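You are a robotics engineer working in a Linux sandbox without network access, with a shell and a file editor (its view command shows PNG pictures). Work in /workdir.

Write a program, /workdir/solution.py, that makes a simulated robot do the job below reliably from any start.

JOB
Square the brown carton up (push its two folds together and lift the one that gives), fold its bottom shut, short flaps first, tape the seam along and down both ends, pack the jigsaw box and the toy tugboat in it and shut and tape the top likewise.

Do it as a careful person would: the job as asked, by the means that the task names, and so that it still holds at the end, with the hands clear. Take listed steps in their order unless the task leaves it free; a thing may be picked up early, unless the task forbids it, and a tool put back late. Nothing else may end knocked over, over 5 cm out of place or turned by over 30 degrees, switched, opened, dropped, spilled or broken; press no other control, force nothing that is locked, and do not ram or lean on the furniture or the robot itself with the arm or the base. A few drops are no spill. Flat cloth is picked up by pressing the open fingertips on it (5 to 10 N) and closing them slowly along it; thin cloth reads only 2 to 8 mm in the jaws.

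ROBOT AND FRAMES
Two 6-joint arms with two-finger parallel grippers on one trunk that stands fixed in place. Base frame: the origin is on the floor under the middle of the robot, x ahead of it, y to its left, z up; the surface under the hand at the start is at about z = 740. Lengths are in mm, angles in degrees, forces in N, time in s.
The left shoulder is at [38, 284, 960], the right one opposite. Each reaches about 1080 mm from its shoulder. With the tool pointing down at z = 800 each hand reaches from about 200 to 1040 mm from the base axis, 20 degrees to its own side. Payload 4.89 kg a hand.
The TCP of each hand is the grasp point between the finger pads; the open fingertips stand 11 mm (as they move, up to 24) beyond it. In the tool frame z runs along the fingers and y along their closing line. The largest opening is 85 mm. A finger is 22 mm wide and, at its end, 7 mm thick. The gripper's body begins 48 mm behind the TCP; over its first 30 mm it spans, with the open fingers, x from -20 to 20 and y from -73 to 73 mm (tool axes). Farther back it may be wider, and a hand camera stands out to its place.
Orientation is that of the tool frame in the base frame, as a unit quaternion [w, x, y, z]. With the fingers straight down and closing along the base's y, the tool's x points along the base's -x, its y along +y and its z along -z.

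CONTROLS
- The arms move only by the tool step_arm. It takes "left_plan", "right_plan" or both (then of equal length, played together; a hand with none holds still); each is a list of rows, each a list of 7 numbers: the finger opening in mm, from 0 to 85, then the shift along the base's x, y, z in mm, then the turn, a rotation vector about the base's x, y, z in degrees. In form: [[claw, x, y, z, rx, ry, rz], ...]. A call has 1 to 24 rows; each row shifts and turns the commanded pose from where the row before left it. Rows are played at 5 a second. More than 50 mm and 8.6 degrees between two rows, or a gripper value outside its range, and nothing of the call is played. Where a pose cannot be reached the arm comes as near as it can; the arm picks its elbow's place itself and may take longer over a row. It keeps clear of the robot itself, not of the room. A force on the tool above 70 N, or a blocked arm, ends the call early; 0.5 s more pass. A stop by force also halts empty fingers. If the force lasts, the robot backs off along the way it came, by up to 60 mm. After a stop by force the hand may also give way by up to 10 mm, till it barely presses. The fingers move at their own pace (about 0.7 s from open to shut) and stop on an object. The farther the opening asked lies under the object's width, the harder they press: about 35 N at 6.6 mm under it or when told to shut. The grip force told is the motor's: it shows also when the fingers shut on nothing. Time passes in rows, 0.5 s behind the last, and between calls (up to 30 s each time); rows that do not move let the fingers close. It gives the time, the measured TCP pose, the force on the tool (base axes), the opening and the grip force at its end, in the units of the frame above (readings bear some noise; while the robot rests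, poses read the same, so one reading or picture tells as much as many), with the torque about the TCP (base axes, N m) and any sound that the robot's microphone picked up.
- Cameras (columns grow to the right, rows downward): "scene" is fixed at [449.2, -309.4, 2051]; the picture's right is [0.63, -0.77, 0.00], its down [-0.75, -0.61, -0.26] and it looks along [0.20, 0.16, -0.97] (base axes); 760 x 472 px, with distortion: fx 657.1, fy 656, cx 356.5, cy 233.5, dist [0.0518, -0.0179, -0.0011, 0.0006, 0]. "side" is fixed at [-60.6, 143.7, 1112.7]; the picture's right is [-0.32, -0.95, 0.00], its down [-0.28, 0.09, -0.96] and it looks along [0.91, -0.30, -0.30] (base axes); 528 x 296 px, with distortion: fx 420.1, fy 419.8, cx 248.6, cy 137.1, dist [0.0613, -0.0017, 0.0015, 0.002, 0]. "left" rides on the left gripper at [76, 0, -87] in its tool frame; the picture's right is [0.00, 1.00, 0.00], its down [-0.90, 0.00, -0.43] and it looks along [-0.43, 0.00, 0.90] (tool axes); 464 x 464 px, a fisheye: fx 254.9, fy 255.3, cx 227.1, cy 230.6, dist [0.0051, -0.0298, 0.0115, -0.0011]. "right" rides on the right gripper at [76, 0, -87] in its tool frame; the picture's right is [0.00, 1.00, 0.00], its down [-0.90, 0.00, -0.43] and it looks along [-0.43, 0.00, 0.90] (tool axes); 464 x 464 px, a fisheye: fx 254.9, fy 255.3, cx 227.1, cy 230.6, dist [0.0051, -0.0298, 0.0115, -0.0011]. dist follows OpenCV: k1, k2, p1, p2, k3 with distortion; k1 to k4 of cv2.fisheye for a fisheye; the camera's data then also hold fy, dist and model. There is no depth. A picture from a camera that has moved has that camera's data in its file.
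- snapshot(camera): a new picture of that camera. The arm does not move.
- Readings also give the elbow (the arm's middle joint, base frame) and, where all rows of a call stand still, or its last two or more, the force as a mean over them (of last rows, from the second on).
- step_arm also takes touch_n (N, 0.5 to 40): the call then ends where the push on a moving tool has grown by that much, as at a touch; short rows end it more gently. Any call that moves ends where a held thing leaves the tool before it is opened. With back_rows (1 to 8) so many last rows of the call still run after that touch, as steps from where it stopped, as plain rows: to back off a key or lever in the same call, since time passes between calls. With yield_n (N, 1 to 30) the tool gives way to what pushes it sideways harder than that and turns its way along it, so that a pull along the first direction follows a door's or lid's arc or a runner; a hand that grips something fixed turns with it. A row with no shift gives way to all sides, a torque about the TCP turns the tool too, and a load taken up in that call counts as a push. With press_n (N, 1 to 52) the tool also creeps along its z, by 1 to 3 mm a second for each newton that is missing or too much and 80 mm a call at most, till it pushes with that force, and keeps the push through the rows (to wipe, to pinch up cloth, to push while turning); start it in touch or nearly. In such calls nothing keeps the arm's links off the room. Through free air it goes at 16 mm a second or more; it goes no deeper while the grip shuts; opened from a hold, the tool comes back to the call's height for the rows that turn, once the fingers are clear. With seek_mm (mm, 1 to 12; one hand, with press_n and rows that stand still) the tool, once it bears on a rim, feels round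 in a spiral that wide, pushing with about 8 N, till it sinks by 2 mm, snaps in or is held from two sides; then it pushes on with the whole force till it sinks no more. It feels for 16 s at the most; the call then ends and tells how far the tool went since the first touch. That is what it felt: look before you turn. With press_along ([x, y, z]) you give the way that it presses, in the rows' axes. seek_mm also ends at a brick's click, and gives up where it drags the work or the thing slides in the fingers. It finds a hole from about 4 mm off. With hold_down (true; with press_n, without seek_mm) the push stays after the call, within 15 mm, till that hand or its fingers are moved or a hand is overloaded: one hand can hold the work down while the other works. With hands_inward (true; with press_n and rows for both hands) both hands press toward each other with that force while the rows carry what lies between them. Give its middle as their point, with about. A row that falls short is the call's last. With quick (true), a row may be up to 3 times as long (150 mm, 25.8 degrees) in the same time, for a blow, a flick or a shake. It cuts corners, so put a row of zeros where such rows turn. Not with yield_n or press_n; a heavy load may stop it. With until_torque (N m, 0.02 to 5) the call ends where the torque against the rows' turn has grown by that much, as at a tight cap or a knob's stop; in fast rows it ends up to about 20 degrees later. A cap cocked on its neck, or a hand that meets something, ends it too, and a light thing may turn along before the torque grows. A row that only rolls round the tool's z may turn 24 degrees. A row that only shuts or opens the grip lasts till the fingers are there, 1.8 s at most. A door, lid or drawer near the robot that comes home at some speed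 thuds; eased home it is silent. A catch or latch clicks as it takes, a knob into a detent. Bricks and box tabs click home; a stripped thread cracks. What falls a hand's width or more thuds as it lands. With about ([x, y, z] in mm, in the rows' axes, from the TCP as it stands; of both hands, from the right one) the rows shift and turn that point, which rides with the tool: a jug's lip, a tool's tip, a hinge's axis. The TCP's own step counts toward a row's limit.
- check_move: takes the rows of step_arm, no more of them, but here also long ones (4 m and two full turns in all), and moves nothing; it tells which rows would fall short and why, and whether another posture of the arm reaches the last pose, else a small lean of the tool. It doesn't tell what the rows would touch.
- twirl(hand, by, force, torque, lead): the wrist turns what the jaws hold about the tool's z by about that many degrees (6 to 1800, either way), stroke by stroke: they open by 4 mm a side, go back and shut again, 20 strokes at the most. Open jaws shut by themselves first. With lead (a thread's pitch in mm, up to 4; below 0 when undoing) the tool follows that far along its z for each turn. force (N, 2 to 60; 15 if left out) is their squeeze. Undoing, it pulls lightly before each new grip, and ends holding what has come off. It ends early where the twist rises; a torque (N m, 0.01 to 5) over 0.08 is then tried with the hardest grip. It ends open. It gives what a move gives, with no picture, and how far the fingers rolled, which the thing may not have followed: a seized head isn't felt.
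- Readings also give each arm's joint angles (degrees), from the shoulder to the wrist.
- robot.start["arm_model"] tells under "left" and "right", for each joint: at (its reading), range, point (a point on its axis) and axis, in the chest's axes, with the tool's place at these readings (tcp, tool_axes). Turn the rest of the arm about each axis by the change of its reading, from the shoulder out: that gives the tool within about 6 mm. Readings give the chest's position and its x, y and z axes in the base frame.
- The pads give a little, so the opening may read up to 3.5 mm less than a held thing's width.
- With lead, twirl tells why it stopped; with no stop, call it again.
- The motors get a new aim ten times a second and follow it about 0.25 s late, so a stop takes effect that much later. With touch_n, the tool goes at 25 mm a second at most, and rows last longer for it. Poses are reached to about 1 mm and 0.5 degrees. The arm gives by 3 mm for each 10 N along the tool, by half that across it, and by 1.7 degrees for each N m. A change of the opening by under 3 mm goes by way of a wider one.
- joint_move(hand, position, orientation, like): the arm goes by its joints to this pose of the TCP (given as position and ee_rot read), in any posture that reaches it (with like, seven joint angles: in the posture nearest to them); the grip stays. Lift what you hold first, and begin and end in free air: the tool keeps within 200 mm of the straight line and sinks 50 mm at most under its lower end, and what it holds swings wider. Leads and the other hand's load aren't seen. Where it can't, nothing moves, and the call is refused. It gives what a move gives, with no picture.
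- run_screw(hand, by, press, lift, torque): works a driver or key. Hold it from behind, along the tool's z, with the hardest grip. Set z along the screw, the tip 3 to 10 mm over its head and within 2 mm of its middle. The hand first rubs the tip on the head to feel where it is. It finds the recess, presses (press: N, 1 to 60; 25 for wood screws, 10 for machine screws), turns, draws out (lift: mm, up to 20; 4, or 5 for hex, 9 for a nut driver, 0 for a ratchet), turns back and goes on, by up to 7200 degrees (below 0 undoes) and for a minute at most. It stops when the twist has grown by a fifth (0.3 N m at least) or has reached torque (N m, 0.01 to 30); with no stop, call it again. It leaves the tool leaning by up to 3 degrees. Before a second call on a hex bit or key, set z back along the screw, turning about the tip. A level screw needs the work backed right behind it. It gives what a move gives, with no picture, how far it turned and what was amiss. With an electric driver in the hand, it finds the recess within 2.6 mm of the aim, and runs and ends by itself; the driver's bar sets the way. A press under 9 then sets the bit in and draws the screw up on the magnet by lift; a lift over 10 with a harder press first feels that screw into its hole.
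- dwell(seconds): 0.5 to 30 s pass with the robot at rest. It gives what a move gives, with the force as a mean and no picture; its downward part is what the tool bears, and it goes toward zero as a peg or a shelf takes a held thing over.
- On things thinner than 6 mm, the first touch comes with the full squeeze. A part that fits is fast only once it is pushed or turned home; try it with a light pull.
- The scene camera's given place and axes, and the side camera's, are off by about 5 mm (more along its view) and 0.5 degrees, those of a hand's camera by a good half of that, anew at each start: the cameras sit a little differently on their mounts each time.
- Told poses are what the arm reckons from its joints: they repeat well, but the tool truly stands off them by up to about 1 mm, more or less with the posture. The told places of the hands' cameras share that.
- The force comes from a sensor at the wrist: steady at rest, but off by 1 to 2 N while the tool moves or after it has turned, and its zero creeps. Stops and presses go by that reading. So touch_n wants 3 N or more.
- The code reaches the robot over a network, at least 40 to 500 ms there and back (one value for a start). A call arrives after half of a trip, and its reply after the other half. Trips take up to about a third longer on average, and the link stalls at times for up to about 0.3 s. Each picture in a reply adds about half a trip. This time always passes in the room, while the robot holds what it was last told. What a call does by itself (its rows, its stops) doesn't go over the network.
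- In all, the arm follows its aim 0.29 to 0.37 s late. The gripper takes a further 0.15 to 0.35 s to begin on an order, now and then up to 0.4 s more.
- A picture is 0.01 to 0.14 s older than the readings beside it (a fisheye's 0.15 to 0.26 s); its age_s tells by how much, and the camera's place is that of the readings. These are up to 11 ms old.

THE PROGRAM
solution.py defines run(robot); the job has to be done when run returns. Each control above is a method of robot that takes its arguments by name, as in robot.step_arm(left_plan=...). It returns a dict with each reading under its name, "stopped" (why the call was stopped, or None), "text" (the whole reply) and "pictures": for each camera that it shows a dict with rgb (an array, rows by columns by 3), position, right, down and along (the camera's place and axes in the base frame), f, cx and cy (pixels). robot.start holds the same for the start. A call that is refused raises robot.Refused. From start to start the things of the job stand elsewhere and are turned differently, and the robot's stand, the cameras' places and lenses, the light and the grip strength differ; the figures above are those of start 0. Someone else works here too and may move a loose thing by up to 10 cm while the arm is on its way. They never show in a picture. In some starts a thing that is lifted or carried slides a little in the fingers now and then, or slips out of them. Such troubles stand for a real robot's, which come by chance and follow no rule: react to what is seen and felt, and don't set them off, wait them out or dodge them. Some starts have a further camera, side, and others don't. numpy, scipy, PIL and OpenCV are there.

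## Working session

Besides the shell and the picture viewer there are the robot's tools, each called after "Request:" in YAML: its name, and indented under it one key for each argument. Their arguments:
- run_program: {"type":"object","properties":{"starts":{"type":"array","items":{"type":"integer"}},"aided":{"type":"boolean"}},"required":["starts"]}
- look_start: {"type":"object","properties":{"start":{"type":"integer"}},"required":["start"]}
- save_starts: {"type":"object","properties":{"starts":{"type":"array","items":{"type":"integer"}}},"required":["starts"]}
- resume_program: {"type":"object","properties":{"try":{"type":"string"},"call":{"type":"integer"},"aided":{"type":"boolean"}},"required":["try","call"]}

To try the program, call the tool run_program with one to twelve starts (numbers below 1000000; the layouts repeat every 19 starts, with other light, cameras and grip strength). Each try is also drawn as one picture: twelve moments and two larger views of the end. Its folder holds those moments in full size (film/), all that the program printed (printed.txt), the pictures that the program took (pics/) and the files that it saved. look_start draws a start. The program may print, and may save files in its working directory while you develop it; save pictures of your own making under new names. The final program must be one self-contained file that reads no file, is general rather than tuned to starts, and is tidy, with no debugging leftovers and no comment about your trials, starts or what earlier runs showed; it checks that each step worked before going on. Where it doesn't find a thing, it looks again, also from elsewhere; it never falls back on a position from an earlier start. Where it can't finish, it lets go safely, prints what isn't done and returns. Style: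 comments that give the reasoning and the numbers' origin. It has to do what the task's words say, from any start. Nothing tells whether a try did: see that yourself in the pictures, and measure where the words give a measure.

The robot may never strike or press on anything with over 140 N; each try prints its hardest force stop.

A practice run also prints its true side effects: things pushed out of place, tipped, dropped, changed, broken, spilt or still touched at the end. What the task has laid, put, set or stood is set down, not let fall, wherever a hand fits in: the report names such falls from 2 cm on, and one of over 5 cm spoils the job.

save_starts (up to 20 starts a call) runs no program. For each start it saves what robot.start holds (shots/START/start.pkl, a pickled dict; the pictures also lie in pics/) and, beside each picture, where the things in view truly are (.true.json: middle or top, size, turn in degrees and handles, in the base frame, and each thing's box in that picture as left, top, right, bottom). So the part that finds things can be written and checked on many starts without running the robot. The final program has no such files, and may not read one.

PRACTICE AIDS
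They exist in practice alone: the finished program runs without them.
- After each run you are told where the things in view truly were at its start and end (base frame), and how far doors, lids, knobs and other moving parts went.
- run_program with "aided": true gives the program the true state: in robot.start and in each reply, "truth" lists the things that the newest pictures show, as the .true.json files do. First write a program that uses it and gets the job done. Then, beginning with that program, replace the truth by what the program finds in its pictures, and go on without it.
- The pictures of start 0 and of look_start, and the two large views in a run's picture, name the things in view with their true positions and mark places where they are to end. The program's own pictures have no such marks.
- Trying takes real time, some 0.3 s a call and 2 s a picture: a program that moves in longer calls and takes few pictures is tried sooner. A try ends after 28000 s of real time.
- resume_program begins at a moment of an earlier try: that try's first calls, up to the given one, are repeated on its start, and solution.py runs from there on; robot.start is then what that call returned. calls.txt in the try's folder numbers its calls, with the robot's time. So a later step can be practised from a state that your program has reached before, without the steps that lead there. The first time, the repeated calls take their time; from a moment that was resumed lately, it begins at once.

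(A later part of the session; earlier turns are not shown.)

```bash
cd /workdir; cat dev/mock.py; cat dev/lay.py; cat dev/f1.py; cat dev/tv.py; cat dev/vv.py
```

```text
"mock.py layouts [f=prob]: kinematic dry run with stubbed senses; optional random failures to exercise let_go"
from lay import *
import sol,sys,traceback
from scipy.spatial.transform import Rotation as Ro
class Rob:
    class Refused(Exception): pass
    def __init__(s,i): s.start=dict(cam.start(i)); s.r=dict(s.start); s.r['text']=''; s.r['stopped']=None; s.rows=0; s.job=None; s.worst=(1e3,'')
    def dwell(s,seconds): s.rows+=seconds*5; return dict(s.r)
    def step_arm(s,touch_n=None,**pl):
        n=len(next(iter(pl.values()))); s.rows+=n+3
        for k in range(n):
            for key,rows in pl.items():
                h=key[:-5]; g,*d=rows[k]; assert norm(np.array(d[:3]))<=50 and norm(np.array(d[3:]))<=8.6 and 0<=g<=85,(rows[k])
                w,x,y,z=s.r[h+'_ee_rot']; R=Ro.from_rotvec(d[3:],degrees=True)*Ro.from_quat([x,y,z,w]); x,y,z,w=R.as_quat(); p=np.array(s.r[h+'_position'])+d[:3]
                q=inverse(h,Aim(p,R.as_matrix(),g))
                if q is None or joint_room(q)<-6 or abs(q[5]-s.r[h+'_joint angles'][6])>60: print('    !! joints',h,np.round(p),q if q is None else np.round(q),where()); q=q if q is not None else np.delete(s.r[h+'_joint angles'],2)
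                s.r[h+'_ee_rot']=[w,x,y,z]; s.r[h+'_position']=p; s.r[h+'_finger_gap']=g if g>0 else s.width; s.r[h+'_joint angles']=np.insert(q,2,0)
            A={h:balls(h,np.delete(s.r[h+'_joint angles'],2),s.r[h+'_finger_gap']) for h in HANDS}
            m=min(apart(A['left'],A['right'])+5,*[s.job.room.clearance(A[h][:FIRST_FINGER],('carton','gun',*TOY_GRIPS),True) for h in HANDS])
            if m<s.worst[0]: s.worst=(round(m),where())
        return dict(s.r)
    width=22
def where(): return '<'.join(f.name for f in traceback.extract_stack()[::-1] if f.filename.endswith('sol.py') and f.name not in('_call','move','nudge','attempt','work','<lambda>'))
FP=0; rs=np.random.RandomState(1)
mv=Arms.move
def move(s,*steps,touch=None,**k):
    f=sys._getframe(1); f=f.f_back if f.f_code.co_name=='nudge' else f; c=f.f_code.co_name
    if rs.rand()<FP and 'let_go' not in where(): raise Failed('random '+where())
    if touch and c in('set_down','square','drag','put_back','let_go') and touch<6:
        share={'square':.57 if len(steps[0])==1 and abs(list(steps[0].values())[0].p[2]-s.aims[list(steps[0])[0]].p[2])>10 else .5,'let_go':.3}.get(c,.5)
        mv(s,{h:a._replace(p=s.aims[h].p+share*(a.p-s.aims[h].p)) for h,a in steps[0].items()},**k); return True
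    return mv(s,*steps,**k)
Arms.move=move
def force(s,h):
    c=sys._getframe(1).f_code.co_name; l=sys._getframe(1).f_locals
    return UP*l['force'] if c=='hold_down' else l['across']*(11 if h=='left' else -11) if c=='tip' else np.zeros(3)
Arms.force=force
def press(s,*stops,**k): s.go(*stops); return True
Roller.press=press
def check(s,name,hands,shapes=None):
    s.measured.add(name)
    if shapes and len(shapes)>1:
        cur=np.vstack(s.shapes[name].parts); s.note(name,s.places[name],min(shapes,key=lambda x:np.abs(np.vstack(x.parts)-cur).sum()))
    return True
Job.confirm=lambda *a:None
Job.check=check
def pinch(s,name,hand,width): s.arms.robot.width=width; s.arms.set_gap(0,hand)
Job.pinch=pinch; Job.expect_gap=lambda *a:None; Job.gun_in_hand=lambda s:np.zeros(3); Job.in_carton=lambda s,n,h:n not in s.room.blocks
class V:
    def sample(s,c,p): return np.ones(p.shape[:2])
Arms.view=lambda s,c:V()
sol.fold_span_=fold_span
for a in sys.argv[1:]:
    if a.startswith('f='): FP=float(a[2:]); sol.TRIES=8; continue
    i=int(a); r,d=room_of(i); rb=Rob(i); job=rb.job=Job(rb); job.room.blocks=r.blocks; job.room.edges=r.edges; t0=time.time()
    job.note('carton',d['brown carton'],FLAT_CARTON); job.note('gun',d['red tape gun'],GUN); job.note('jigsaw box',d['jigsaw box'],JIGSAW); job.note('toy tugboat',d['toy tugboat'],TUGBOAT)
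    job.survey=lambda:(job.arms.nudge({h:UP*max(0,1070-job.arms.aims[h].p[2]) for h in HANDS}),job.arms.park(*HANDS))
    print('layout',i,end=': ',flush=True); job.work(); print('   sim %.0f s, cpu %.0f s'%(rb.rows/5,time.time()-t0),rb.worst,flush=True)
from tv import *
import pickle,os
def layouts():
    if os.path.exists('lay.pkl'): return pickle.load(open('lay.pkl','rb'))
    out=[]
    for i in range(19):
        S=cam.start(i); T=cam.truth(i); V=View(S['pictures']['scene'],arms(S)); d={n:tplace(T,n) for n in('brown carton','jigsaw box','toy tugboat','red tape gun')}
        C=d['brown carton']; f=search([V],FLAT_CARTON,[C.at()[:2]],[C.yaw],20).place; e=C.at()-f.at()
        L=search([V],LEAFLET,[C.at(0,0)[:2]+330*heading(a)[:2] for a in(C.yaw+60,C.yaw+120)],C.yaw+np.arange(-48,49,6),140).place
        d['leaflet']=Place(L.x+e[0],L.y+e[1],{8:-93,16:-3}.get(i,-48))
        if d['red tape gun'] is None:
            g=search([V],GUN,patches(V,GUN),np.arange(0,360,12),45).place; d['red tape gun']=Place(g.x+e[0],g.y+e[1],g.yaw)
        if i==13: d['red tape gun']=Place(1040,-330,35)
        if i==15: d['red tape gun']=Place(960,-320,55)
        out.append({k:tuple(v) for k,v in d.items()})
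    pickle.dump(out,open('lay.pkl','wb')); return out
def room_of(i):
    d={k:Place(*v) for k,v in layouts()[i].items()}; r=Room()
    r.put('jigsaw box',d['jigsaw box'],*JIGSAW.parts); r.put('toy tugboat',d['toy tugboat'],cuboid(both(54),both(23),(0,46))); r.put('gun',d['red tape gun'],*GUN_BLOCKS); r.put('leaflet',d['leaflet'],*LEAFLET_BLOCKS)
    n=d['leaflet'].v; r.edges=[(n,d['leaflet'].at()@n-468),(d['leaflet'].u,d['leaflet'].at()@d['leaflet'].u-480)]
    return r,d
if __name__=='__main__':
    import sys
    for i in map(int,sys.argv[1:]):
        r,d=room_of(i); P=Planner(r); C=d['brown carton']; t0=time.time(); sq=P.squaring(C.moved(-75)); g=on_gun(d['red tape gun'])
        gm=r.margin([{'right':g.back(80)},{'right':g},{'right':g.plus(UP*200)}],ignore=('gun',)); r.remove('gun'); res=[]
        r.put('gun',d['red tape gun'],*GUN_BLOCKS)
        for dx,dy,yaw in product(range(-210,151,30),range(-180,211,30),range(-50,21,10)):
            b=Place(C.x+dx,C.y+dy,yaw); m=P.spot_margin(b,0)
            if m>0: res.append((round(m),round(b.x),round(b.y),yaw))
        res.sort(reverse=True); print(i,'sq %.0f gun %.0f'%(sq,gm),len(res),res[:4],'yaws',sorted({x[3] for x in res}),'%.0fs'%(time.time()-t0),flush=True)
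from lay import *
import sys
class R: pass
for i in map(int,sys.argv[1:]):
    r,d=room_of(i); rb=R(); rb.start=S=cam.start(i); job=Job(rb); job.room.blocks=r.blocks; job.room.edges=r.edges; P=job.plan
    job.note('carton',d['brown carton'],FLAT_CARTON); job.note('gun',d['red tape gun'],GUN); job.note('jigsaw box',d['jigsaw box'],JIGSAW); job.note('toy tugboat',d['toy tugboat'],TUGBOAT)
    def f(name,room_at):
        home=job.places[name]
        for back in (0,1):
          for _ in range(7):
            p=job.places[name]; m=room_at(p); t0=time.time()
            if (m>=0 if not back else name!='gun' or p.distance(home)<25 and abs(p.yaw-home.yaw)<14): break
            try: g=home if back else P.nearer(name,p,room_at); e,ho=P.drag(name,p,g); print(i,name,'m%.0f'%m,np.round(p),'->',np.round(e),'of',np.round(g),ho.width,[(h,np.round(a.p).tolist(),round(np.degrees(np.arccos(-a.R[2,2])))) for h,a in ho.step.items()],'%.0fs'%(time.time()-t0),flush=True); job.note(name,e)
            except Failed as e: print(i,e,'%.0fs'%(time.time()-t0)); break
    f('carton',lambda p:P.squaring(p.moved(-75)))
    job.plan_standing(job.places['carton'].moved(-75)); job.note('carton',job.spot,standing_box(BOTTOM_UP,50,90)); print(i,'spot',np.round(job.spot),round(P.spot_margin(job.spot,-20)))
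    f('gun',job.room_for_gun)
    job.note('carton',job.spot,standing_box(UPRIGHT,-24,0))
    for n in TOY_GRIPS: f(n,lambda p:P.taking_toy(n,p,HANDS)[0])
from sol import *
import cam,time
def arms(S): return [balls(h,np.delete(np.array(S[h+'_joint angles']),2),S[h+'_finger_gap']) for h in HANDS]
def draw(im,view,shape,place,col=(255,0,255)):
    P,_=outline(shape,place,view.eye)
    for x,y in view.project(place.points(P)): cv2.circle(im,(int(x*8),int(y*8)),4,col,-1,shift=3)
def tplace(T,n):
    o=T.get(n)
    if not o: return None
    P=Place(*o['centre'][:2],o['yaw'])
    return P.moved(75) if n=='brown carton' else P.moved(0,-96.5) if n=='leaflet' else P
if __name__=='__main__':
  L=[]
  for i in range(19):
    t0=time.time(); S=cam.start(i); T=cam.truth(i); V=View(S['pictures']['scene'],arms(S)); im=S['pictures']['scene']['rgb'].copy(); im[~V.known]//=2; s=f'{i}'
    for n,sh in(('brown carton',FLAT_CARTON),('jigsaw box',JIGSAW),('toy tugboat',TUGBOAT),('red tape gun',GUN),('leaflet',LEAFLET)):
        if n=='leaflet': f=search([V],sh,[C.at(0,0)[:2]+330*heading(a)[:2] for a in(C.yaw+60,C.yaw+120)],C.yaw+np.arange(-48,49,6),140)
        else:
            seeds=patches(V,sh); f=search([V],sh,seeds,np.arange(0,sh.period,12),45 if n!='brown carton' else 70)
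        if f is None: s+=f' |{n[:3]} none'; continue
        if n=='brown carton': C=f.place._replace(yaw=wrap(f.place.yaw+50,180)-50)
        t=tplace(T,n); draw(im,V,sh,f.place); s+=f' |{n[:3]} {f.match:.2f},{f.seen:.1f} '
        s+=('%.0f,%.0f,%.0f'%(f.place.x-t.x,f.place.y-t.y,wrap(f.place.yaw-t.yaw,sh.period))) if t else '(%.0f,%.0f,%.0f)'%(f.place.x,f.place.y,wrap(f.place.yaw))
    E=table_edges(V,C.at())
    for n,o in E:
        P=np.array([n*o+cross(UP,n)*k+UP*740 for k in range(-1500,1500,15)])
        for x,y in V.project(P): cv2.circle(im,(int(x),int(y)),1,(0,255,0),-1)
    print(s,[(int(np.degrees(np.arctan2(n[1],n[0]))),int(o)) for n,o in E],'%.1fs'%(time.time()-t0)); L.append(cv2.resize(im,(456,283),interpolation=cv2.INTER_AREA))
  cam.save('/workdir/pics/a.png',cam.grid([L[k] for k in(0,5,8,12,13,16)],3))
"helpers to replay saved views"
from sol import *
from rd import *
import pickle,cam,time,glob
def load(run,n):
    f=glob.glob(rundirs(run)[0]+f'/v{n:03d}_*.pkl')[0]; pic,R,T,*E=pickle.load(open(f,'rb'))
    arms=[balls(h,np.delete(np.array(R[h+'_joint angles']),2),R[h+'_finger_gap'])[:FIRST_FINGER+6] for h in HANDS]
    V=View(pic,arms); V.correct(E[0] if E and E[0] is not None else np.zeros(6)); V.rgb=np.array(pic['rgb']); V.T=T; V.R=R; V.name=f.split('/')[-1]; return V
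def draw(im,view,shape,place,col=(255,0,255),k=1):
    P,_=outline(shape,place,view.eye)
    for x,y in view.project(place.points(P)): cv2.circle(im,(int(x*8*k),int(y*8*k)),10,col,-1,shift=3)
def show(V,*fits,mask=None,S=400):
    im=V.rgb.copy()
    if im.mean()<90: im=(255*(im/255.)**.75).astype(np.uint8)
    if mask: m=V.mask(mask); im=np.dstack([np.nan_to_num(np.clip(m,0,1))*255]*3).astype(np.uint8); im[np.isnan(m)]=(0,0,140)
    for (sh,p),c in zip(fits,((255,0,255),(0,255,0),(0,255,255))): draw(im,V,sh,p,c)
    return cv2.resize(im,(int(im.shape[1]*S/im.shape[0]),S),interpolation=cv2.INTER_AREA)
def out(L,n=3):
    rows=[np.hstack(L[i:i+n]) for i in range(0,len(L),n)]; w=max(r.shape[1] for r in rows)
    cv2.imwrite('/workdir/pics/a.png',np.vstack([cv2.copyMakeBorder(r,0,0,0,w-r.shape[1],0) for r in rows])[...,::-1])
def tp(T,name='brown carton'): o=T[name]; return Place(*o['centre'][:2],o['yaw'])
```

```bash
cd /workdir; cat src/p5_job.py | head -430
```

```text
# ---------------------------------------------------------------- the job

TOY_LOAD = np.array([(x, 0, 22, 36) for x in (-42, 0, 42)], float)     # with room for it to slide down
# What the fingers may read on each thing: its widths where they pinch it, less 3.5 mm for the pads.
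GRIP_WIDTHS = {'carton': (1.3, 5.7), 'gun': (18, 26), 'jigsaw box': (35, 58), 'toy tugboat': (17, 48)}
SPREAD = range(-36, -5, 6)     # where the long top flaps may rest after they have been bent outward
TRIES = 3
GOOD_MATCH = 0.55       # a true outline scores 0.7 to 1, a chance one under 0.4


class Job:
    def __init__(self, robot):
        self.room = Room()
        self.plan = Planner(self.room)
        self.arms = Arms(robot, self.room)
        self.places, self.shapes = {}, {}
        self.scene_error = np.zeros(3)      # what to add to a place found by the scene camera
        self.spot = None                    # where the carton is to stand
        self.homes = {}                     # where things lay before they were dragged or dropped
        self.measured = set()               # things whose places come from a close look
        self.taken = {}                     # for each hand with the gun or a toy: (name, grip on the table)
        self.clamped = False                # the carton is between the hands
        self.holding_down = False           # the left hand is keeping the long flaps shut
        self.again = False                  # the step in hand has failed before
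        self.turning = None                 # the clamp with which the carton is turned over

    # ------------------------------------------------------------ finding things

    def note(self, name, place, shape=None):
        """Remember where a thing is, also as an obstacle."""
        self.places[name], self.shapes[name] = place, shape or self.shapes[name]
        self.room.put(name, place, *([np.vstack(self.shapes[name].parts)] if name == 'carton' else BLOCKS[name]))

    def free_hands(self):
        return [hand for hand in HANDS if hand not in self.arms.loads and not (hand == 'left' and self.holding_down)]

    def spotted(self, views, shapes, near=None):
        """The best (sighting, shape) of any of the shapes anywhere in the views, or None."""
        found = []
        for shape in shapes:
            seeds = [seed for view in views for seed in patches(view, shape)] + ([near.at()[:2]] if near else [])
            sighting = search(views, shape, seeds, np.arange(0, shape.period, 12), 70 if shape.colour == 'card' else 45)
            if sighting and sighting.match > GOOD_MATCH and sighting.seen > 0.6:
                found.append((sighting, shape))
        return max(found, key=lambda item: item[0].match, default=None)

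    def find(self, name, *shapes):
        """Look for a thing with the scene camera; failing that, with the hands' cameras from several places."""
        shapes = shapes or TOYS.get(name) or [self.shapes[name]]
        before = self.places.get(name)
        free = self.free_hands()
        self.arms.park(*free)
        found, shift = self.spotted([self.arms.view('scene')], shapes, before), self.scene_error
        centre = self.places.get('carton', Place(700, -100, -45))
        for u, v in ((0, 0), (330, 50), (-330, 0)) * (found is None):
            target = centre.at(u, v)
            for hand in sorted(free, key=lambda hand: norm(target - arm_base(hand)[1])):
                if found is None and self.look_at(hand, target, 430):
                    found, shift = self.spotted([self.arms.view(hand)], shapes, before), np.zeros(3)
                    self.arms.park(hand)
        if found is None:
            raise Failed(f"can't find the {name}")
        place, shape = found[0].place, found[1]
        usual = before.yaw if before else -45
        self.measured.discard(name)
        self.note(name, Place(place.x + shift[0], place.y + shift[1], usual + wrap(place.yaw - usual, shape.period)), shape)

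    def look_at(self, hand, target, distance, rolls=(180, 120, -120, 60, -60, 0), side=None, slants=(15, 30, 45)):
        """Put a hand's camera over target, slanting toward side or else the arm's base; False if it can't."""
        toward = unit((arm_base(hand)[1] - target) * [1, 1, 0])
        side = toward if side is None else side
        options = [looking(target, target + distance * (UP * cosd(slant) + side * sind(slant)), rot(UP, roll) @ toward)
                   for slant in slants for roll in rolls]
        other = {OTHER[hand]: self.arms.aims[OTHER[hand]]}
        margin, aim = self.room.best(options, lambda aim: [{hand: aim, **other}], floor=0)
        if aim is not None:
            self.arms.travel({hand: aim})
        return aim is not None

    def check(self, name, hands, shapes=None):
        """Measure a thing anew from where these hands are. False if it isn't near where it was.

        shapes are the ways it may look by now, as its creases spring back.
        """
        views, place = [self.arms.view(hand) for hand in hands], self.places[name]
        shapes = shapes or TOYS.get(name) or [self.shapes[name]]

        def best(start):
            return max([(refine(views, shape, start, 10), shape) for shape in shapes], key=lambda item: item[0].match)
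        fit, shape = best(place)
        if fit.match < 0.85:
            nearby = search(views, shape, [place.at()[:2]], place.yaw + np.array([-10, 0, 10]), 42)
            fit, shape = max((fit, shape), best(nearby.place), key=lambda item: item[0].match)
        self.watch_others(name, views)
        if fit.match < GOOD_MATCH or fit.seen < 0.25:
            return False
        # A hand's camera is off by 3 to 5 mm, in another direction from each side. If the thing has
        # stayed put since it was last measured or held, the new look only corrects its place in part.
        if name in self.measured and place.distance(fit.place) < 10 and abs(place.yaw - fit.place.yaw) < 4:
            self.note(name, place.toward(fit.place, np.clip(fit.seen - 0.4, 0.1, 0.5)), shape)
        else:
            self.note(name, fit.place, shape)
            self.measured = self.measured | {name} if fit.seen > 0.55 else self.measured - {name}
        return True

    def watch_others(self, name, views):
        """Follow the small things, should someone have moved them."""
        for other in {'gun', *TOYS} & set(self.room.blocks) - {name}:
            shape, place = self.shapes[other], self.places[other]
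            for view in views:
                score, seen = contrast([view], shape, place, np.array([place]), (8.0, 12.0))
                if seen[0] > 0.7 and score[0] < 0.3:
                    found = self.spotted([view], [shape], place)
                    if found and 20 < place.distance(found[0].place) < 160:
                        self.note(other, found[0].place)
                        self.measured.discard(other)
                        break

    def measure(self, name, shapes=None):
        """Take a look at a thing from high over it, where all of its outline shows."""
        self.measured.discard(name)
        for _ in range(2):
            top = np.vstack(self.shapes[name].parts)[:, 2].max()
            target = self.places[name].at(z=TABLE + top * 0.7)
            for hand in sorted(self.free_hands(), key=lambda hand: norm(target - arm_base(hand)[1])):
                self.arms.park(*[other for other in self.free_hands() if other != hand])
                if self.look_at(hand, target, 300) and self.check(name, [hand], shapes) and name in self.measured:
                    return self.places[name]
            self.find(name, *(shapes or ())[::2])
        raise Failed(f"can't get a good look at the {name}")

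    def approach(self, name, hover, shapes=None):
        """Take the hands to hover(place) over a thing and measure it from there.

        Someone may have moved it meanwhile, so go on until it lies where the hands expect it.
        """
        for _ in range(4):
            place = self.places[name]
            goals = hover(place)
            self.arms.travel(goals)
            if not self.check(name, goals, shapes):
                self.find(name, *(shapes or ())[::2])
            elif name not in self.measured and self.free_hands():
                self.measure(name, shapes)
            elif place.distance(self.places[name]) < 30 and abs(place.yaw - self.places[name].yaw) < 8:
                return self.places[name]
        raise Failed(f"can't get a good look at the {name}")

    def confirm(self, name, hands):
        """A last look before a thing is touched, in case it was moved while the hands came down.

        The fingers hide most of its outline by now; what shows has to be right to about a centimetre.
        """
        views, place = [self.arms.view(hand) for hand in hands], self.places[name]
        score, seen = contrast(views, self.shapes[name], place, np.array([place]), (7.0, 10.0))
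        if score[0] < 0.5 * seen[0] - 0.02:
            self.measured.discard(name)
            raise Failed(f"the {name} isn't where it was")

    @staticmethod
    def chosen(choice, what):
        margin, option = choice
        if margin < -4:     # the balls are drawn about this much too big
            raise Failed(f'there is no room to {what}')
        return option

    def survey(self):
        """Take the arms out of the scene camera's way, and find everything."""
        # Until the leaflet has been seen, the hands keep above its height everywhere.
        self.room.put('leaflet', Place(0, 0, 0), cuboid((500, 1500), both(900), (0, 270)))
        self.arms.nudge({hand: UP * max(0, 1070 - self.arms.aims[hand].p[2]) for hand in HANDS})
        self.arms.park(*HANDS)
        view = self.arms.view('scene')
        for name, (shape, *_) in {'carton': [FLAT_CARTON], 'gun': [GUN], **TOYS}.items():
            found = self.spotted([view], [shape])
            if found:
                self.note(name, found[0].place, shape)
            else:
                self.find(name, shape)
        carton = self.places['carton']
        edges = table_edges([view], carton.at())
        if not edges:
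            raise Failed("can't make out the table's edge")
        # The leaflet stands square to the table, behind the carton.
        fits = [search([view], LEAFLET, [(carton.at() + 290 * normal)[:2]], [np.degrees(np.arctan2(-normal[0], normal[1]))], 200)
                for normal in (rot(UP, turn) @ edges[0][0] for turn in (0, 90, -90))]
        leaflet = max(fits, key=lambda fit: fit.match * min(fit.seen, 0.8))
        if leaflet.match < 0.25:
            raise Failed("can't find the leaflet")
        self.room.put('leaflet', leaflet.place, *LEAFLET_BLOCKS, BEHIND_LEAFLET)
        # The flat carton's outline is the same both ways round. Its bottom flaps lie toward the table's front.
        carton = carton._replace(yaw=leaflet.place.yaw + wrap(carton.yaw - leaflet.place.yaw, 180))
        self.note('carton', carton)
        # A close look at the carton tells by how much the scene camera is off (up to 25 mm).
        close_views = self.calibrate_cameras()
        shift = self.places['carton'].at() - carton.at()
        if norm(shift) < 30:
            self.scene_error = shift
            self.room.shift(shift, but='carton')
            for name in ('gun', *TOYS):
                self.places[name] = Place(*(self.places[name].at() + shift)[:2], self.places[name].yaw)
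        view.eye = view.eye + self.scene_error
        self.room.edges = table_edges([view, *close_views], self.places['carton'].at())

    def calibrate_cameras(self):
        """Look at the flat carton twice with each hand, rolled opposite ways. Returns the views."""
        for _ in range(3):
            views = {}
            for hand in HANDS:
                self.arms.park(OTHER[hand])
                views[hand] = [self.arms.view(hand) for rolls in ((90, 120, 60), (-90, -120, -60))
                               if self.look_at(hand, self.places['carton'].at(), 270, rolls)]
            every = views['left'] + views['right']
            start = search(every, FLAT_CARTON, [self.places['carton'].at()[:2]], [self.places['carton'].yaw], 28)
            place, errors = calibrate(views, FLAT_CARTON, start.place)
            # All views agree afterwards, unless the carton was moved between them.
            if len(every) > 2 and all(judge([view], FLAT_CARTON, place).match > 0.7 for view in every):
                self.arms.camera_errors = errors
                self.note('carton', place)
                self.measured.add('carton')
                return every
            self.find('carton')
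        raise Failed("the hands' cameras don't agree on the carton's place")

    # ------------------------------------------------------------ handling things

    def descend(self, step, what, touch=5):
        """The last of the way to step, slowly enough to stop at anything that is met."""
        if self.arms.move(step, stride=10, touch=touch, settle=1):
            raise Failed(f'a finger came down on {what}')

    def expect_held(self, name, *hands):
        least, most = GRIP_WIDTHS[name]
        for hand in hands:
            if not least < self.arms.pose(hand).gap < most:
                raise Failed(f"the {hand} hand isn't holding the {name}")

    def pinch(self, name, *hands):
        self.arms.set_gap(0, *hands)
        self.expect_held(name, *hands)

    def set_down(self, above, depth, name):
        """Lower what the hands hold from the step above, by depth at most, until it rests."""
        self.arms.move(above, stride=20)
        if not self.arms.move(shifted(above, UP * -depth), stride=3, touch=3):
            raise Failed(f"didn't feel the {name} touch down")
        for hand in above:
            self.arms.loads.pop(hand, None)

    def reach_for(self, name, step_at, short=0):
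        """Bring open hands to step_at(the thing's place), or so many mm short of it; returns that step."""
        hands = list(step_at(self.places[name]))
        self.arms.park(*set(self.free_hands()) - set(hands))
        step = step_at(self.approach(name, lambda place: hovering(step_at(place))))
        near = shifted(step, UP * short)
        self.arms.move(backed(near, 50))
        self.descend(near, f'the {name}', 4)
        self.confirm(name, hands)
        return step

    def pick_up(self, name, hand, aim_at, load):
        grip = self.reach_for(name, lambda place: {hand: aim_at(place)})[hand]
        self.pinch(name, hand)
        self.arms.loads[hand], self.taken[hand] = load, (name, grip)
        self.room.remove(name)
        self.arms.nudge({hand: UP * 80}, stride=20, settle=1)

    def put_back(self, hand):
        """Lay the gun or a toy down where it was picked up."""
        arms, (name, grip) = self.arms, self.taken[hand]
        arms.travel({hand: grip.opened(0).plus(UP * 80)})
        # If it has turned in the fingers it touches early, and is pressed level again.
        arms.move({hand: grip.opened(0).plus(UP * 10)}, stride=10, touch=14)
        arms.nudge({hand: UP * -20}, stride=3, touch=3)
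        del arms.loads[hand], self.taken[hand]
        self.note(name, self.places[name])
        self.measured.discard(name)
        arms.set_gap(grip.gap, hand)
        arms.move({hand: arms.aims[hand].back(60)}, hovering({hand: arms.aims[hand]}), settle=1)

    def drag(self, name, goal):
        """Slide a thing over the table to goal, or a part of the way."""
        arms = self.arms
        goal, hold = self.plan.drag(name, self.places[name], goal)
        step = self.reach_for(name, lambda place: holding(place, hold), 0 if hold.pinch else 15)
        press = dict.fromkeys(step, 0)
        for hand, aim in step.items():
            if hold.pinch:
                self.pinch(name, hand)
            elif arms.move({hand: aim.plus(UP * -12)}, touch=4, stride=4):
                press[hand] = arms.aims[hand].p[2] - aim.p[2] - 3       # about 9 N more
            else:
                raise Failed(f"didn't feel the {name} under the fingers")
        self.homes.setdefault(name, self.places[name])
        path = dragging(self.places[name], goal, hold)
        arms.move(*[{hand: aim.plus(UP * press[hand]).opened(arms.aims[hand].gap) for hand, aim in stage.items()}
                    for stage in path], stride=8, settle=2)
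        self.note(name, goal)
        self.measured.discard(name)
        clear = shifted(path[-1], UP * (0 if hold.pinch else 15))
        arms.move(clear, stride=10)
        arms.move(backed(clear, 50), hovering(path[-1]), settle=1)
        if not self.check(name, step):
            self.find(name)

    def fetch(self, name, room_at):
        """If there is no room to work on a thing where it lies, drag it to where there is."""
        for _ in range(7):
            if room_at(self.places[name]) < 0 and name not in self.measured:
                self.measure(name)
            if room_at(self.places[name]) >= 0:
                return
            self.drag(name, self.plan.nearer(name, self.places[name], room_at))
        raise Failed(f"the {name} doesn't come within reach")

    # ------------------------------------------------------------ squaring the carton and standing it up

    def square(self):
        """Push the two folds together, lift the left one, and bend the creases past square."""
        arms = self.arms
        # The front wall's middle is 75 mm left of the flat carton's.
        self.fetch('carton', lambda place: self.plan.squaring(place.moved(-75)))
        front = self.approach('carton', lambda place: beside_folds(place.moved(-75), 14, HOVER)).moved(-75)
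        target = self.plan_standing(front)
        low = beside_folds(front, 14, 0)
        arms.move(shifted(low, UP * 16), stride=30, settle=1)
        self.confirm('carton', HANDS)
        # The folds are only 7 mm thick, so each hand finds the table by touch.
        rise = {}
        for hand in HANDS:
            if not arms.nudge({hand: UP * -28}, touch=4, stride=3):
                raise Failed("didn't feel the table beside the carton")
            aim = arms.aims[hand]
            rise[hand] = UP * ((aim.p + aim.R @ [FINGER_HALF_WIDTH, 0, tip_reach(SQUEEZE_GAP)])[2] - TABLE)
        if max(abs(z[2]) for z in rise.values()) > 5:
            raise Failed('a hand came down on something beside the carton')

        def pressing(place, opening, tilt, force=None):
            return {hand: aim.plus(rise[hand]) for hand, aim in on_folds(place, opening, tilt, force).items()}

        def tips():
            poses = {hand: arms.pose(hand) for hand in HANDS}
            return {hand: aim.p + aim.R @ [-FINGER_HALF_WIDTH, 0, tip_reach(SQUEEZE_GAP)] for hand, aim in poses.items()}

        right = pressing(front, 2, 2, 0)['right'].plus(UP * -1)
        arms.move({'right': right.plus(front.u * 12)})
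        if not arms.move({'right': right.plus(front.u * -40)}, touch=5, stride=4):
            raise Failed("the carton isn't between the hands")
        met = tips()
        if abs((met['right'] - met['left']) @ front.u - fold_span(0)) > 12:
            raise Failed("the hands haven't met the carton's folds")
        front = front.moved(((met['left'] + met['right']) / 2 - front.at(75)) @ front.u)
        self.clamped = True
        arms.move(pressing(front, 2, 2), stride=4)
        # The right wall stays on the table until the left fold has given, then the carton rolls onto one edge.
        arms.move(*[pressing(front, a, 2) for a in (4, 6, 9, 12, 15)], stride=5)
        arms.move(*[pressing(front, a, np.interp(a, (15, 50), (2, level_tilt(50)))) for a in range(20, 51, 5)], stride=8)
        arms.move(*[pressing(front, a, level_tilt(a)) for a in (60, 70, 80, 90, 100, 110, 116)], stride=12)
        # Held like this it is carried, over the toys, to where it can be stood up.
        carried = [shifted(pressing(front.toward(target, k), 116, level_tilt(116)), UP * 50) for k in np.linspace(0, 1, 7)]
        arms.move(*carried, pressing(target, 116, level_tilt(116)), stride=25)
        arms.move(pressing(target, OVERBEND, level_tilt(OVERBEND)), stride=8)
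        arms.wait(12)
        arms.move(*[{hand: aim.plus(rise[hand]) for hand, aim in step.items()} for step in landing(target)], stride=12)
        leaving = leaving_folds(target)
        arms.move(*leaving[:-1], stride=12)
        self.clamped = False
        arms.move(leaving[-1])
        self.note('carton', target.moved(SHORT_HINGES / 2 * cosd(LANDED)), lying_tube(LANDED))
        self.measured.discard('carton')

    def work_spots(self):
        spots = self.plan.work_spots(self.places['carton'])
        if not spots:
            raise Failed('there is no room on the table to work on the carton')
        return spots

    def plan_standing(self, front):
        """Choose where the carton is to stand, and return where it has to lie before that."""
        best = (0, None, None)
        for margin, spot in self.work_spots()[:4]:
            landing_margin, target = self.plan.landing_for(front, spot)
            if min(margin, landing_margin) > best[0]:
                best = (min(margin, landing_margin), spot, target)
            if best[0] >= min(15, margin):
                break
        if best[1] is None:
            raise Failed('there is no room on the table to lay the opened carton down')
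        self.spot = best[1]
        return best[2]

    def stand_up(self):
        """Tip the lying carton onto its top flaps."""
        tubes = [lying_tube(opening) for opening in range(58, 95, 4)]
        clamp = self.chosen(self.plan.standing(self.measure('carton', tubes)), 'stand the carton up')
        bottom_up, lying, _, _ = tipping_heights(clamp)
        self.tip(clamp, lying, bottom_up, tubes, standing_box(BOTTOM_UP, 0, 0))

    def set_straight(self):
        """Carry the standing carton to the work spot by its short flaps, and leave it square.

        The short flaps have little play between the long walls: they jam if these are 4 degrees askew.
        """
        arms = self.arms
        skewed = {opening: standing_box(BOTTOM_UP, 0, 0, opening) for opening in np.arange(78, 99, 1.5)}
        for _ in range(4):
            box = self.measure('carton', list(skewed.values()))
            opening = next(angle for angle, shape in skewed.items() if shape is self.shapes['carton'])
            if self.plan.spot_margin(self.spot, -5) < 3:
                self.spot = self.work_spots()[0][1]
            if abs(opening - 90) <= 3 and box.distance(self.spot) < 12 and abs(box.yaw - self.spot.yaw) < 4:
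                return
            way = self.chosen(self.plan.carrying(box, self.spot), 'carry the carton')
            box = self.approach('carton', lambda box: backed(pinching(box, opening, *way, 70), 90))
            grip = pinching(box, opening, *way, 50)
            arms.move(backed(grip, 55))
            self.descend(grip, 'a flap')
            self.pinch('carton', *HANDS)
            arms.loads = {hand: NO_LOAD for hand in HANDS}
            # The creases lag behind the hands, so these go a little past square.
            bent = 90 + (90 - opening) / 4
            arms.move(*[shifted(pinching(box.toward(self.spot, k), bent, *way, 0), UP * 65) for k in np.linspace(0, 1, 7)], stride=20)
            self.expect_held('carton', *HANDS)
            self.set_down(shifted(pinching(self.spot, bent, *way, 0), UP * 9), 18, 'carton')
            arms.set_gap(40, *HANDS)
            arms.move(backed({hand: arms.aims[hand] for hand in HANDS}, 70))
            self.note('carton', self.spot, skewed[90])
        raise Failed("the carton doesn't stay square")
```

```bash
cd /workdir; cat src/p5_job.py | tail -n +431
```

```text
    # ------------------------------------------------------------ folding

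    def reach_flaps(self, hinge, long, short_angle):
        """Hover beside a pair of flaps; returns the carton's place and the way to fold them."""
        def fold(box):
            return self.chosen(self.plan.flaps(box, hinge, long), 'fold the flaps')

        shapes = [standing_box(hinge, angle, short_angle) for angle in ((0,) if hinge == BOTTOM_UP else SPREAD)]
        box = self.approach('carton', lambda box: backed(outside_flaps(box, hinge, fold(box)), 65), shapes)
        return box, fold(box)

    def fold_short_flaps(self, hinge, again=False):
        """Push the short flaps far down into the carton and hold them there, so that they stay level."""
        box, way = self.reach_flaps(hinge, False, 85 if again else 0)
        arc = [on_flaps(box, hinge, way, angle) for angle in np.linspace(0, OVERFOLD, 12)]
        self.descend(shifted(arc[4], UP * 70) if again else outside_flaps(box, hinge, way), 'a flap', 12)
        if self.arms.move(*arc[4 * again:9], stride=12, touch=32):
            raise Failed("the short flaps don't go down")
        # A toy that lies high may stop them early; holding them twice as long makes up for it in part.
        for _ in range(1 + self.arms.move(*arc[9:], stride=12, touch=25)):
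            self.arms.wait(28)
        self.arms.move(*arc[9:4:-1], shifted(arc[5], UP * 100), stride=25)
        self.note('carton', box, standing_box(hinge, 0 if hinge == BOTTOM_UP else -24, 90))

    def fold_long_flaps(self, hinge):
        for _ in range(3):
            box, way = self.reach_flaps(hinge, True, 90)
            outside = outside_flaps(box, hinge, way)
            arc = [on_flaps(box, hinge, way, angle) for angle in (-30, -15, 0, 15, 30, 45, 60, 75, 86)]
            self.descend(outside, 'a flap', 8)
            if not self.arms.move(*arc[hinge == BOTTOM_UP:], stride=12, touch=20):
                break
            # They have jammed on the edge of a short flap that has risen again.
            self.arms.move(outside, backed(outside, 65), stride=20)
            self.fold_short_flaps(hinge, again=True)
        else:
            raise Failed('the long flaps jam on the short ones')
        self.arms.move(shifted(on_flaps(box, hinge, way, 90), UP * -4), stride=4)
        self.arms.wait(20)
        self.arms.move(*arc[:4:-1], backed(arc[5], 50), stride=20)
        self.note('carton', box, standing_box(hinge, 50, 90))

    # ------------------------------------------------------------ taping

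    def room_for_gun(self, place):
        """Room to take the gun from place, and to work on the carton while it lies there."""
        margin = self.plan.taking_gun(place)
        if margin > 0 and place != self.places['gun']:
            planner = Planner(self.room.with_thing('gun', place, *GUN_BLOCKS))
            margin = min(margin, 15 + planner.spot_margin(self.places['carton'], -15))
        return margin

    def gun_in_hand(self):
        """Where the right hand's camera sees the middle of the gun's red hub, from where it should be."""
        view, hand = self.arms.view('right'), self.arms.pose('right')
        disc = cuboid(range(-50, 51, 2), range(-50, 51, 2), (0,))
        disc = disc[np.linalg.norm(disc, axis=1) < 50]
        points = hand.p + (GUN_HUB + UP * GUN_MIDDLE + disc - GUN_GRIP.p) @ GUN_GRIP.R @ hand.R.T
        red = np.nan_to_num(view.sample('red', points[None])[0])
        return red @ disc / max(red.sum(), 1) if red.sum() > 300 else np.full(3, np.inf)

    def bring_gun(self, goal):
        """Pick up the gun and take it to goal, with a new grip if it slides in the fingers on the way."""
        for _ in range(3):
            self.pick_up('gun', 'right', on_gun, GUN_LOAD)
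            self.arms.travel({'right': goal})
            # The roller is twice as far from the fingers as the hub, and has to be within 10 mm of the seam.
            if norm(self.gun_in_hand()) < 9:
                return
            self.expect_held('gun', 'right')
            self.put_back('right')
        raise Failed('the gun keeps sliding in the fingers')

    def return_gun(self):
        """If the gun had to be dragged nearer, drag it back."""
        for _ in range(7):
            gun = self.places['gun']
            home = self.homes.get('gun', gun)
            if gun.distance(home) < 25 and abs(wrap(gun.yaw - home.yaw)) < 14:
                return
            self.drag('gun', home._replace(yaw=gun.yaw + wrap(home.yaw - gun.yaw)))
        raise Failed("the gun doesn't get back to its place")

    def hold_down(self, aim, force):
        """Press the left hand down with this force on the shut flaps, where aim has it just touching."""
        arms = self.arms
        zero = arms.tare()['left']
        arms.move({'left': aim.plus(UP * 12)}, stride=15)
        depth = force * 0.5     # arm and fingers together give by 0.5 to 0.6 mm for each newton
        for _ in range(3):
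            arms.move({'left': aim.plus(UP * -depth)}, stride=5, settle=2)
            missing = force - (arms.force('left') - zero)[2]
            if abs(missing) < 0.2 * force:
                break
            depth += np.clip(missing * 0.55, -6, 6)
        self.holding_down = True
        if abs(missing) > 0.5 * force or abs(depth - 0.57 * force) > 8:
            raise Failed("the flaps don't lie flat under the hand")

    def tape(self, hinge):
        """Hold the long flaps shut with the left hand and draw the gun along the seam with the right."""
        arms = self.arms
        self.fetch('gun', self.room_for_gun)
        arms.park('right')
        box = self.approach('carton', lambda box: {'left': across_seam(box, hinge).plus(UP * HOVER)},
                            [standing_box(hinge, long, 90) for long in range(30, 91, 12)])
        swing = self.chosen(self.plan.taping(box, hinge), 'tape the seam')
        self.hold_down(across_seam(box, hinge), 23)
        self.note('carton', box, standing_box(hinge))
        self.bring_gun(rolling(box, hinge, END + 18, 35, 8))
        arms.move({'right': rolling(box, hinge, END + 18, -TAIL, 5)}, stride=25)
        roller = Roller(arms, box, hinge)
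        roller.up_far_end()
        roller.along_top(HAND_OVER)
        # The tape holds the flaps shut now, so the left hand can get out of the gun's way.
        side = beside_seam(box, hinge, swing)
        lifted = across_seam(box, hinge).plus(UP * 25)
        arms.move({'left': lifted}, stride=10)
        arms.move({'left': lifted.plus(box.v * 130)})
        arms.travel({'left': side.plus(UP * 30)}, ignore=('carton',), settle=0)
        self.hold_down(side, 14)
        roller.along_top(-LONG_FLAP_HALF)
        roller.down_near_end()
        arms.move({'right': rolling(box, hinge, -END - 45, 40, 30), 'left': side.plus(UP * 60)}, stride=25)
        self.holding_down = False
        self.put_back('right')
        if not self.check('gun', ['right']):
            self.find('gun')
        self.check_tape(hinge)

    def check_tape(self, hinge):
        """Look at each end of the carton from outside: tape has to show down it and along the seam.

        It is orange, or white with glare, so it is known by being unlike the card to either side.
        """
        box = self.places['carton']
        for end in (1, -1):
            parts = {'along the seam': box.points(cuboid(end * np.linspace(0, 98, 15), (0,), (hinge + 4 - TABLE,))),
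                     'down an end': box.points(cuboid((end * (HALF_LONG + 2),), (0,), hinge - TABLE - np.arange(12, 33, 2)))}
            for hand in HANDS[::-end]:
                self.arms.park(OTHER[hand])
                if self.look_at(hand, box.at(end * 90, 0, hinge), 230, side=end * box.u, slants=(40, 30)):
                    view = self.arms.view(hand)
                    for part, line in parts.items():
                        unlike = np.array([view.difference(line + box.v * v, line + box.v * v * 5) for v in both(9)])
                        if (unlike < 0.06).mean() > 0.4:
                            raise Failed(f'there is no tape {part}')
                    break

    # ------------------------------------------------------------ turning over

    def tip_on_side(self):
        """The carton is turned over by two quarter turns, clamped between the hands' fingertips."""
        clamp = self.turning = self.chosen(self.plan.turning_over(self.places['carton']), 'turn the carton over')
        start, side, _, _ = tipping_heights(clamp)
        self.tip(clamp, start, side, [standing_box(BOTTOM_UP)], on_its_side(clamp))

    def tip_upright(self):
        _, side, end, _ = tipping_heights(self.turning)
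        self.tip(self.turning, side, end, [on_its_side(self.turning)], standing_box(UPRIGHT, 0, 0))

    def tip(self, clamp, start, end, before, after):
        """A quarter turn that takes the walls' middle from height start to end; before and after are shapes."""
        arms, high = self.arms, tipping_heights(clamp)[3]
        if self.again:      # it may have been put down on either face
            self.measure('carton', before + [after])
            if self.shapes['carton'] is after:
                return
        box = self.approach('carton', lambda box: clamping(box, box.at(z=start + 130), clamp, clamp.first, 35), before)

        def held(z, pitch, extra):
            return clamping(box, box.at(z=z), clamp, pitch, extra)

        self.descend(held(start, clamp.first, 35), 'the carton', 12)
        arms.move(held(start, clamp.first, 9), stride=12)
        zero, extra = arms.tare(), -10 * GIVE
        across = unit(arms.aims['left'].p - arms.aims['right'].p)
        for _ in range(3):
            arms.move(held(start, clamp.first, extra), stride=3, settle=2)
            force = (arms.force('left') - zero['left'] - arms.force('right') + zero['right']) @ across / 2
            if 8 < force < 15:
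                break
            extra -= np.clip((11 - force) * GIVE, -3, 3)
        else:
            raise Failed("the carton isn't between the hands")
        self.clamped = True
        arms.move(held(high, clamp.first, extra), stride=15)
        arms.move(*[held(high, pitch, extra) for pitch in np.linspace(clamp.first, clamp.last, 16)[1:]])
        self.set_down(held(end + 9, clamp.last, extra), 18, 'carton')
        arms.move(held(end + 2, clamp.last, 8), stride=5)
        self.clamped = False
        arms.move(held(end + 2, clamp.last, 35), held(end + 60, clamp.last, 50))
        self.note('carton', box, after)

    # ------------------------------------------------------------ packing

    def spread_flaps(self):
        """Bend the long top flaps outward: upright, they leave no room for a hand with its camera."""
        def inside(box):
            way = self.chosen(self.plan.flaps(box, UPRIGHT, True), 'spread the flaps')
            upright = on_flaps(box, UPRIGHT, way, 0, outward=True)
            return way, {hand: aim.plus(unit((box.at() - aim.p) * [1, 1, 0]) * 26) for hand, aim in upright.items()}

        self.measure('carton')
        box = self.approach('carton', lambda box: shifted(inside(box)[1], UP * 110))
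        way, start = inside(box)
        self.arms.move(shifted(start, UP * 45))
        self.descend(start, 'a flap', 8)
        # They spring back by half.
        arc = [on_flaps(box, UPRIGHT, way, angle, outward=True) for angle in (-10, -25, -40, -54)]
        self.arms.move(*arc, stride=10)
        self.arms.move(*arc[-2::-1], start, shifted(start, UP * 70), stride=20)
        self.note('carton', box, standing_box(UPRIGHT, -24, 0))

    def in_carton(self, name, hand):
        """Whether a hand that is over the carton sees a toy's colour in it, on a third of the boat's area."""
        floor = self.places['carton'].points(cuboid(range(-100, 101, 5), range(-70, 71, 5), (35,)))
        return np.nansum(self.arms.view(hand).sample(self.shapes[name].colour, floor[None])) * 25 > 1200

    def pack(self, name):
        arms, shapes = self.arms, [standing_box(UPRIGHT, long, 0) for long in SPREAD]
        if self.again:      # a toy that has slipped from the fingers may have fallen into the carton
            middle = self.measure('carton', shapes).at()
            if any(self.look_at(hand, middle, 330) and self.in_carton(name, hand) for hand in HANDS):
                self.room.remove(name)
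                return
        ways = {hand: self.plan.packing(name, self.places['carton'], hand) for hand in HANDS}
        hands = [hand for hand in HANDS if ways[hand][0] > 10] or [max(HANDS, key=lambda hand: ways[hand][0])]
        self.fetch(name, lambda place: self.plan.taking_toy(name, place, hands)[0])
        hand, flip = self.plan.taking_toy(name, self.places[name], hands)[1]
        self.pick_up(name, hand, lambda place: on_toy(name, place, flip), TOY_LOAD)
        flip = self.chosen(ways[hand], f'pack the {name}')
        box = self.approach('carton', lambda box: into_box(name, box, hand, flip)[0], shapes)
        over, inside = into_box(name, box, hand, flip)
        self.expect_held(name, hand)
        arms.move(over)
        # A toy that has slid down or turned in the fingers meets the floor up to 70 mm early, and is
        # then pressed level. The walls' rim would be met 100 mm early.
        if not arms.move(shifted(inside, UP * 12), stride=10, touch=6):
            self.set_down(shifted(inside, UP * 12), 26, name)
        elif arms.aims[hand].p[2] < inside[hand].p[2] + 80:
            arms.move(inside, stride=4, touch=10)
        else:
            raise Failed(f"the {name} doesn't go into the carton")
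        arms.loads.pop(hand, None)
        del self.taken[hand]
        loose = arms.pose(hand).gap + 13
        arms.set_gap(loose, hand)
        arms.move({hand: over[hand].opened(loose)}, stride=25, settle=1)
        if not self.in_carton(name, hand):
            raise Failed(f"the {name} doesn't show in the carton")

    # ------------------------------------------------------------ the whole

    def let_go(self):
        """After a failure: put down whatever is held, and take the hands up and away."""
        arms = self.arms
        arms.give_up_aims()
        for hand in [hand for hand in self.taken if arms.pose(hand).gap < 10]:
            name, _ = self.taken.pop(hand)
            print(f'The {name} has slipped from the fingers.')
            del arms.loads[hand]
            self.homes.setdefault(name, self.places[name])
            self.note(name, self.places[name])
            self.measured.discard(name)
        if self.clamped or set(arms.loads) - set(self.taken):       # the carton
            arms.loads = {}
            drop = np.clip(min(arms.aims[hand].p[2] for hand in HANDS) - TABLE - 25, 0, 80)
            arms.nudge({hand: UP * -drop for hand in HANDS}, stride=5, touch=4)
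            if self.clamped:
                across = unit((arms.aims['left'].p - arms.aims['right'].p) * [1, 1, 0])
                arms.nudge({'left': across * 25, 'right': across * -25}, stride=5)
        self.clamped = self.holding_down = False
        self.measured.discard('carton')
        steps = [{}, {}]
        for hand, aim in arms.aims.items():
            if hand not in self.taken:
                steps[0][hand] = aim.opened(aim.gap or min(85, arms.pose(hand).gap + 20))
                steps[1][hand] = steps[0][hand].back(np.clip(TABLE + 300 - aim.p[2], 0, 90))
            elif self.taken[hand][0] == 'gun':      # away from the carton first, which parts the tape
                roller = aim.p + aim.R @ ((GUN_ROLLER - GUN_GRIP.p) @ GUN_GRIP.R)
                steps[0][hand] = aim.plus(40 * unit(roller - self.places['carton'].at(z=TABLE + 60)))
                steps[1][hand] = steps[0][hand].plus(UP * 40)
            elif self.room.gap(aim.p[None], ignore=set(self.room.blocks) - {'carton'}) < 40:
                steps[1][hand] = aim.plus(UP * max(0, TABLE + 290 - aim.p[2]))
        for step in filter(None, steps):
            arms.move(step, stride=15)
        for hand in list(self.taken):
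            self.put_back(hand)
        arms.park(*HANDS)

    def attempt(self, name, step):
        """Do a step, starting it anew if it fails. False if it can't be done."""
        for tried in range(TRIES):
            self.again = tried > 0
            try:
                step()
                return True
            except Failed as failure:
                print(f'Trouble while trying to {name}: {failure}.')
            for _ in range(2):
                try:
                    self.let_go()
                    break
                except Failed as failure:
                    print(f'Trouble while letting go: {failure}.')
        return False

    def work(self):
        steps = self.steps()
        for done, (name, step) in enumerate(steps):
            if not self.attempt(name, step):
                print('Not done: ' + '; '.join(name for name, _ in steps[done:]) + '.')
                return
        print('The carton is packed and taped.')

    def steps(self):
        return [('find the things', self.survey),
                ('square the carton up', self.square),
                ('stand it bottom up', self.stand_up),
                ('set it straight', self.set_straight),
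                ('fold the short bottom flaps', lambda: self.fold_short_flaps(BOTTOM_UP)),
                ('fold the long bottom flaps', lambda: self.fold_long_flaps(BOTTOM_UP)),
                ('tape the bottom', lambda: self.tape(BOTTOM_UP)),
                ('tip the carton on its side', self.tip_on_side),
                ('tip it upright', self.tip_upright),
                ('spread its top flaps', self.spread_flaps),
                ('pack the jigsaw box', lambda: self.pack('jigsaw box')),
                ('pack the toy tugboat', lambda: self.pack('toy tugboat')),
                ('fold the short top flaps', lambda: self.fold_short_flaps(UPRIGHT)),
                ('fold the long top flaps', lambda: self.fold_long_flaps(UPRIGHT)),
                ('tape the top', lambda: self.tape(UPRIGHT)),
                ('put the tape gun back', self.return_gun),
                ('take the hands away', lambda: self.arms.park(*HANDS))]


class Roller:
    """One pass of the gun's roller: up the far end, along the seam, down the near end.

    Tape sticks where the roller presses with 3 N or more, and parts when the roller goes more than
    30 mm without pressing. Over 9 N sideways twists the gun in the fingers. The roller's true place
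    is known only to a few mm, so each surface is found by feel and the force is trimmed on the way.
    """
    WALL_FORCE, TOP_FORCE = 5.5, 7.5
    GIVE_ALONG, GIVE_ACROSS = 0.35, 1.9     # mm for each newton, along and across the gun

    def __init__(self, arms, box, hinge):
        self.arms, self.box, self.hinge = arms, box, hinge
        self.zero = arms.tare()['right']
        self.error = np.array([0, BOARD])   # along the seam and upward: where the surfaces are felt to be
        self.u = END

    def give(self, push, pitch):
        """How far the roller is pushed away by a force (along the seam, upward)."""
        along = np.array([sind(pitch), -cosd(pitch)])
        return self.GIVE_ACROSS * push + (self.GIVE_ALONG - self.GIVE_ACROSS) * along * (along @ push)

    def go(self, *stops, stride=5.0):
        """Each stop is (u, height, pitch, force on the roller along the seam, the same upward)."""
        steps = []
        for u, height, pitch, *push in stops:
            u, height = np.array([u, height]) + self.error - self.give(np.array(push, float), pitch)
            steps.append({'right': rolling(self.box, self.hinge, u, height, pitch)})
        self.arms.move(*steps, stride=stride, settle=2)
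        felt = self.arms.force('right') - self.zero
        return np.array([felt @ self.box.u, felt[2]])

    def press(self, *stops, tries=2, stride=5.0):
        """Go through the stops, then trim until the last one's force is met. False if it isn't."""
        pitch, push = stops[-1][2], np.array(stops[-1][3:], float)
        normal = unit(push)
        for _ in range(tries):
            missing = norm(push) - self.go(*stops, stride=stride) @ normal
            # Friction makes the gun seem stiffer for small steps, so take only 0.7 of each.
            self.error -= normal * np.clip(0.7 * missing * (self.give(normal, pitch) @ normal), -5, 5) * (abs(missing) > 0.7)
            if abs(missing) < 1.6:
                return True
            stops = stops[-1:]
        return False

    def up_far_end(self):
        wall, top = self.WALL_FORCE, self.TOP_FORCE
        if not self.press((END, -TAIL, 5, wall / 2, 0), tries=5, stride=3):
            raise Failed("the roller doesn't meet the carton's end")
        self.press((END, -TAIL, 5, wall, 0))
        self.press((END, -20, 7, wall, 0))
        # The long flaps' ends make a small step: take it lightly, with the gun trailing.
        self.go((END, -4, 10, wall, 0), (END - 2, 4, 14, 3.5, 1.5), (END - 7, 11, 21, 1.5, 1),
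                (HALF_LONG, ROLLER_RADIUS + 2, 28, 0, 0), (102, ROLLER_RADIUS + 2, 30, 0, 0), stride=3)
        self.u = 102
        if not self.press((self.u, ROLLER_RADIUS, 30, 0, top), tries=5, stride=2):
            raise Failed("the roller doesn't meet the flaps")

    def along_top(self, end):
        for self.u in np.linspace(self.u, end, int((self.u - end) / 45) + 2)[1:]:
            if not self.press((self.u, ROLLER_RADIUS, 30 if self.u > -90 else 35, 0, self.TOP_FORCE), tries=4):
                raise Failed('the roller has lost the seam')

    def down_near_end(self):
        wall = self.WALL_FORCE
        corner = [(-HALF_LONG - 2, 9, 38, 0, 4), (-END + 5, 4, 42, -1.2, 1.6), (-END, -3, 45, -1, 0)]
        self.error[0] = min(self.error[0], self.error[0] / 2)
        for _ in range(4):      # pressed down, the gun bends back over the carton, and may stay on top of it
            if self.go(*corner, stride=3)[1] < 5:
                break
            corner = corner[-1:]
            self.error[0] -= 4
        if not self.press((-END, -9, 45, -wall * 0.8, 0), tries=4, stride=3):
            raise Failed("the roller doesn't meet the carton's near end")
        self.press((-END, -28, 48, -wall, 0))
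        self.press((-END, -TAIL - 3, 48, -wall, 0))
        # Drawn away from the wall, the tape parts at the blade.
        self.go((-END - 2, -TAIL - 3, 48, 0, 0), (-END - 45, -TAIL - 3, 41, 0, 0))


def run(robot):
    Job(robot).work()
```

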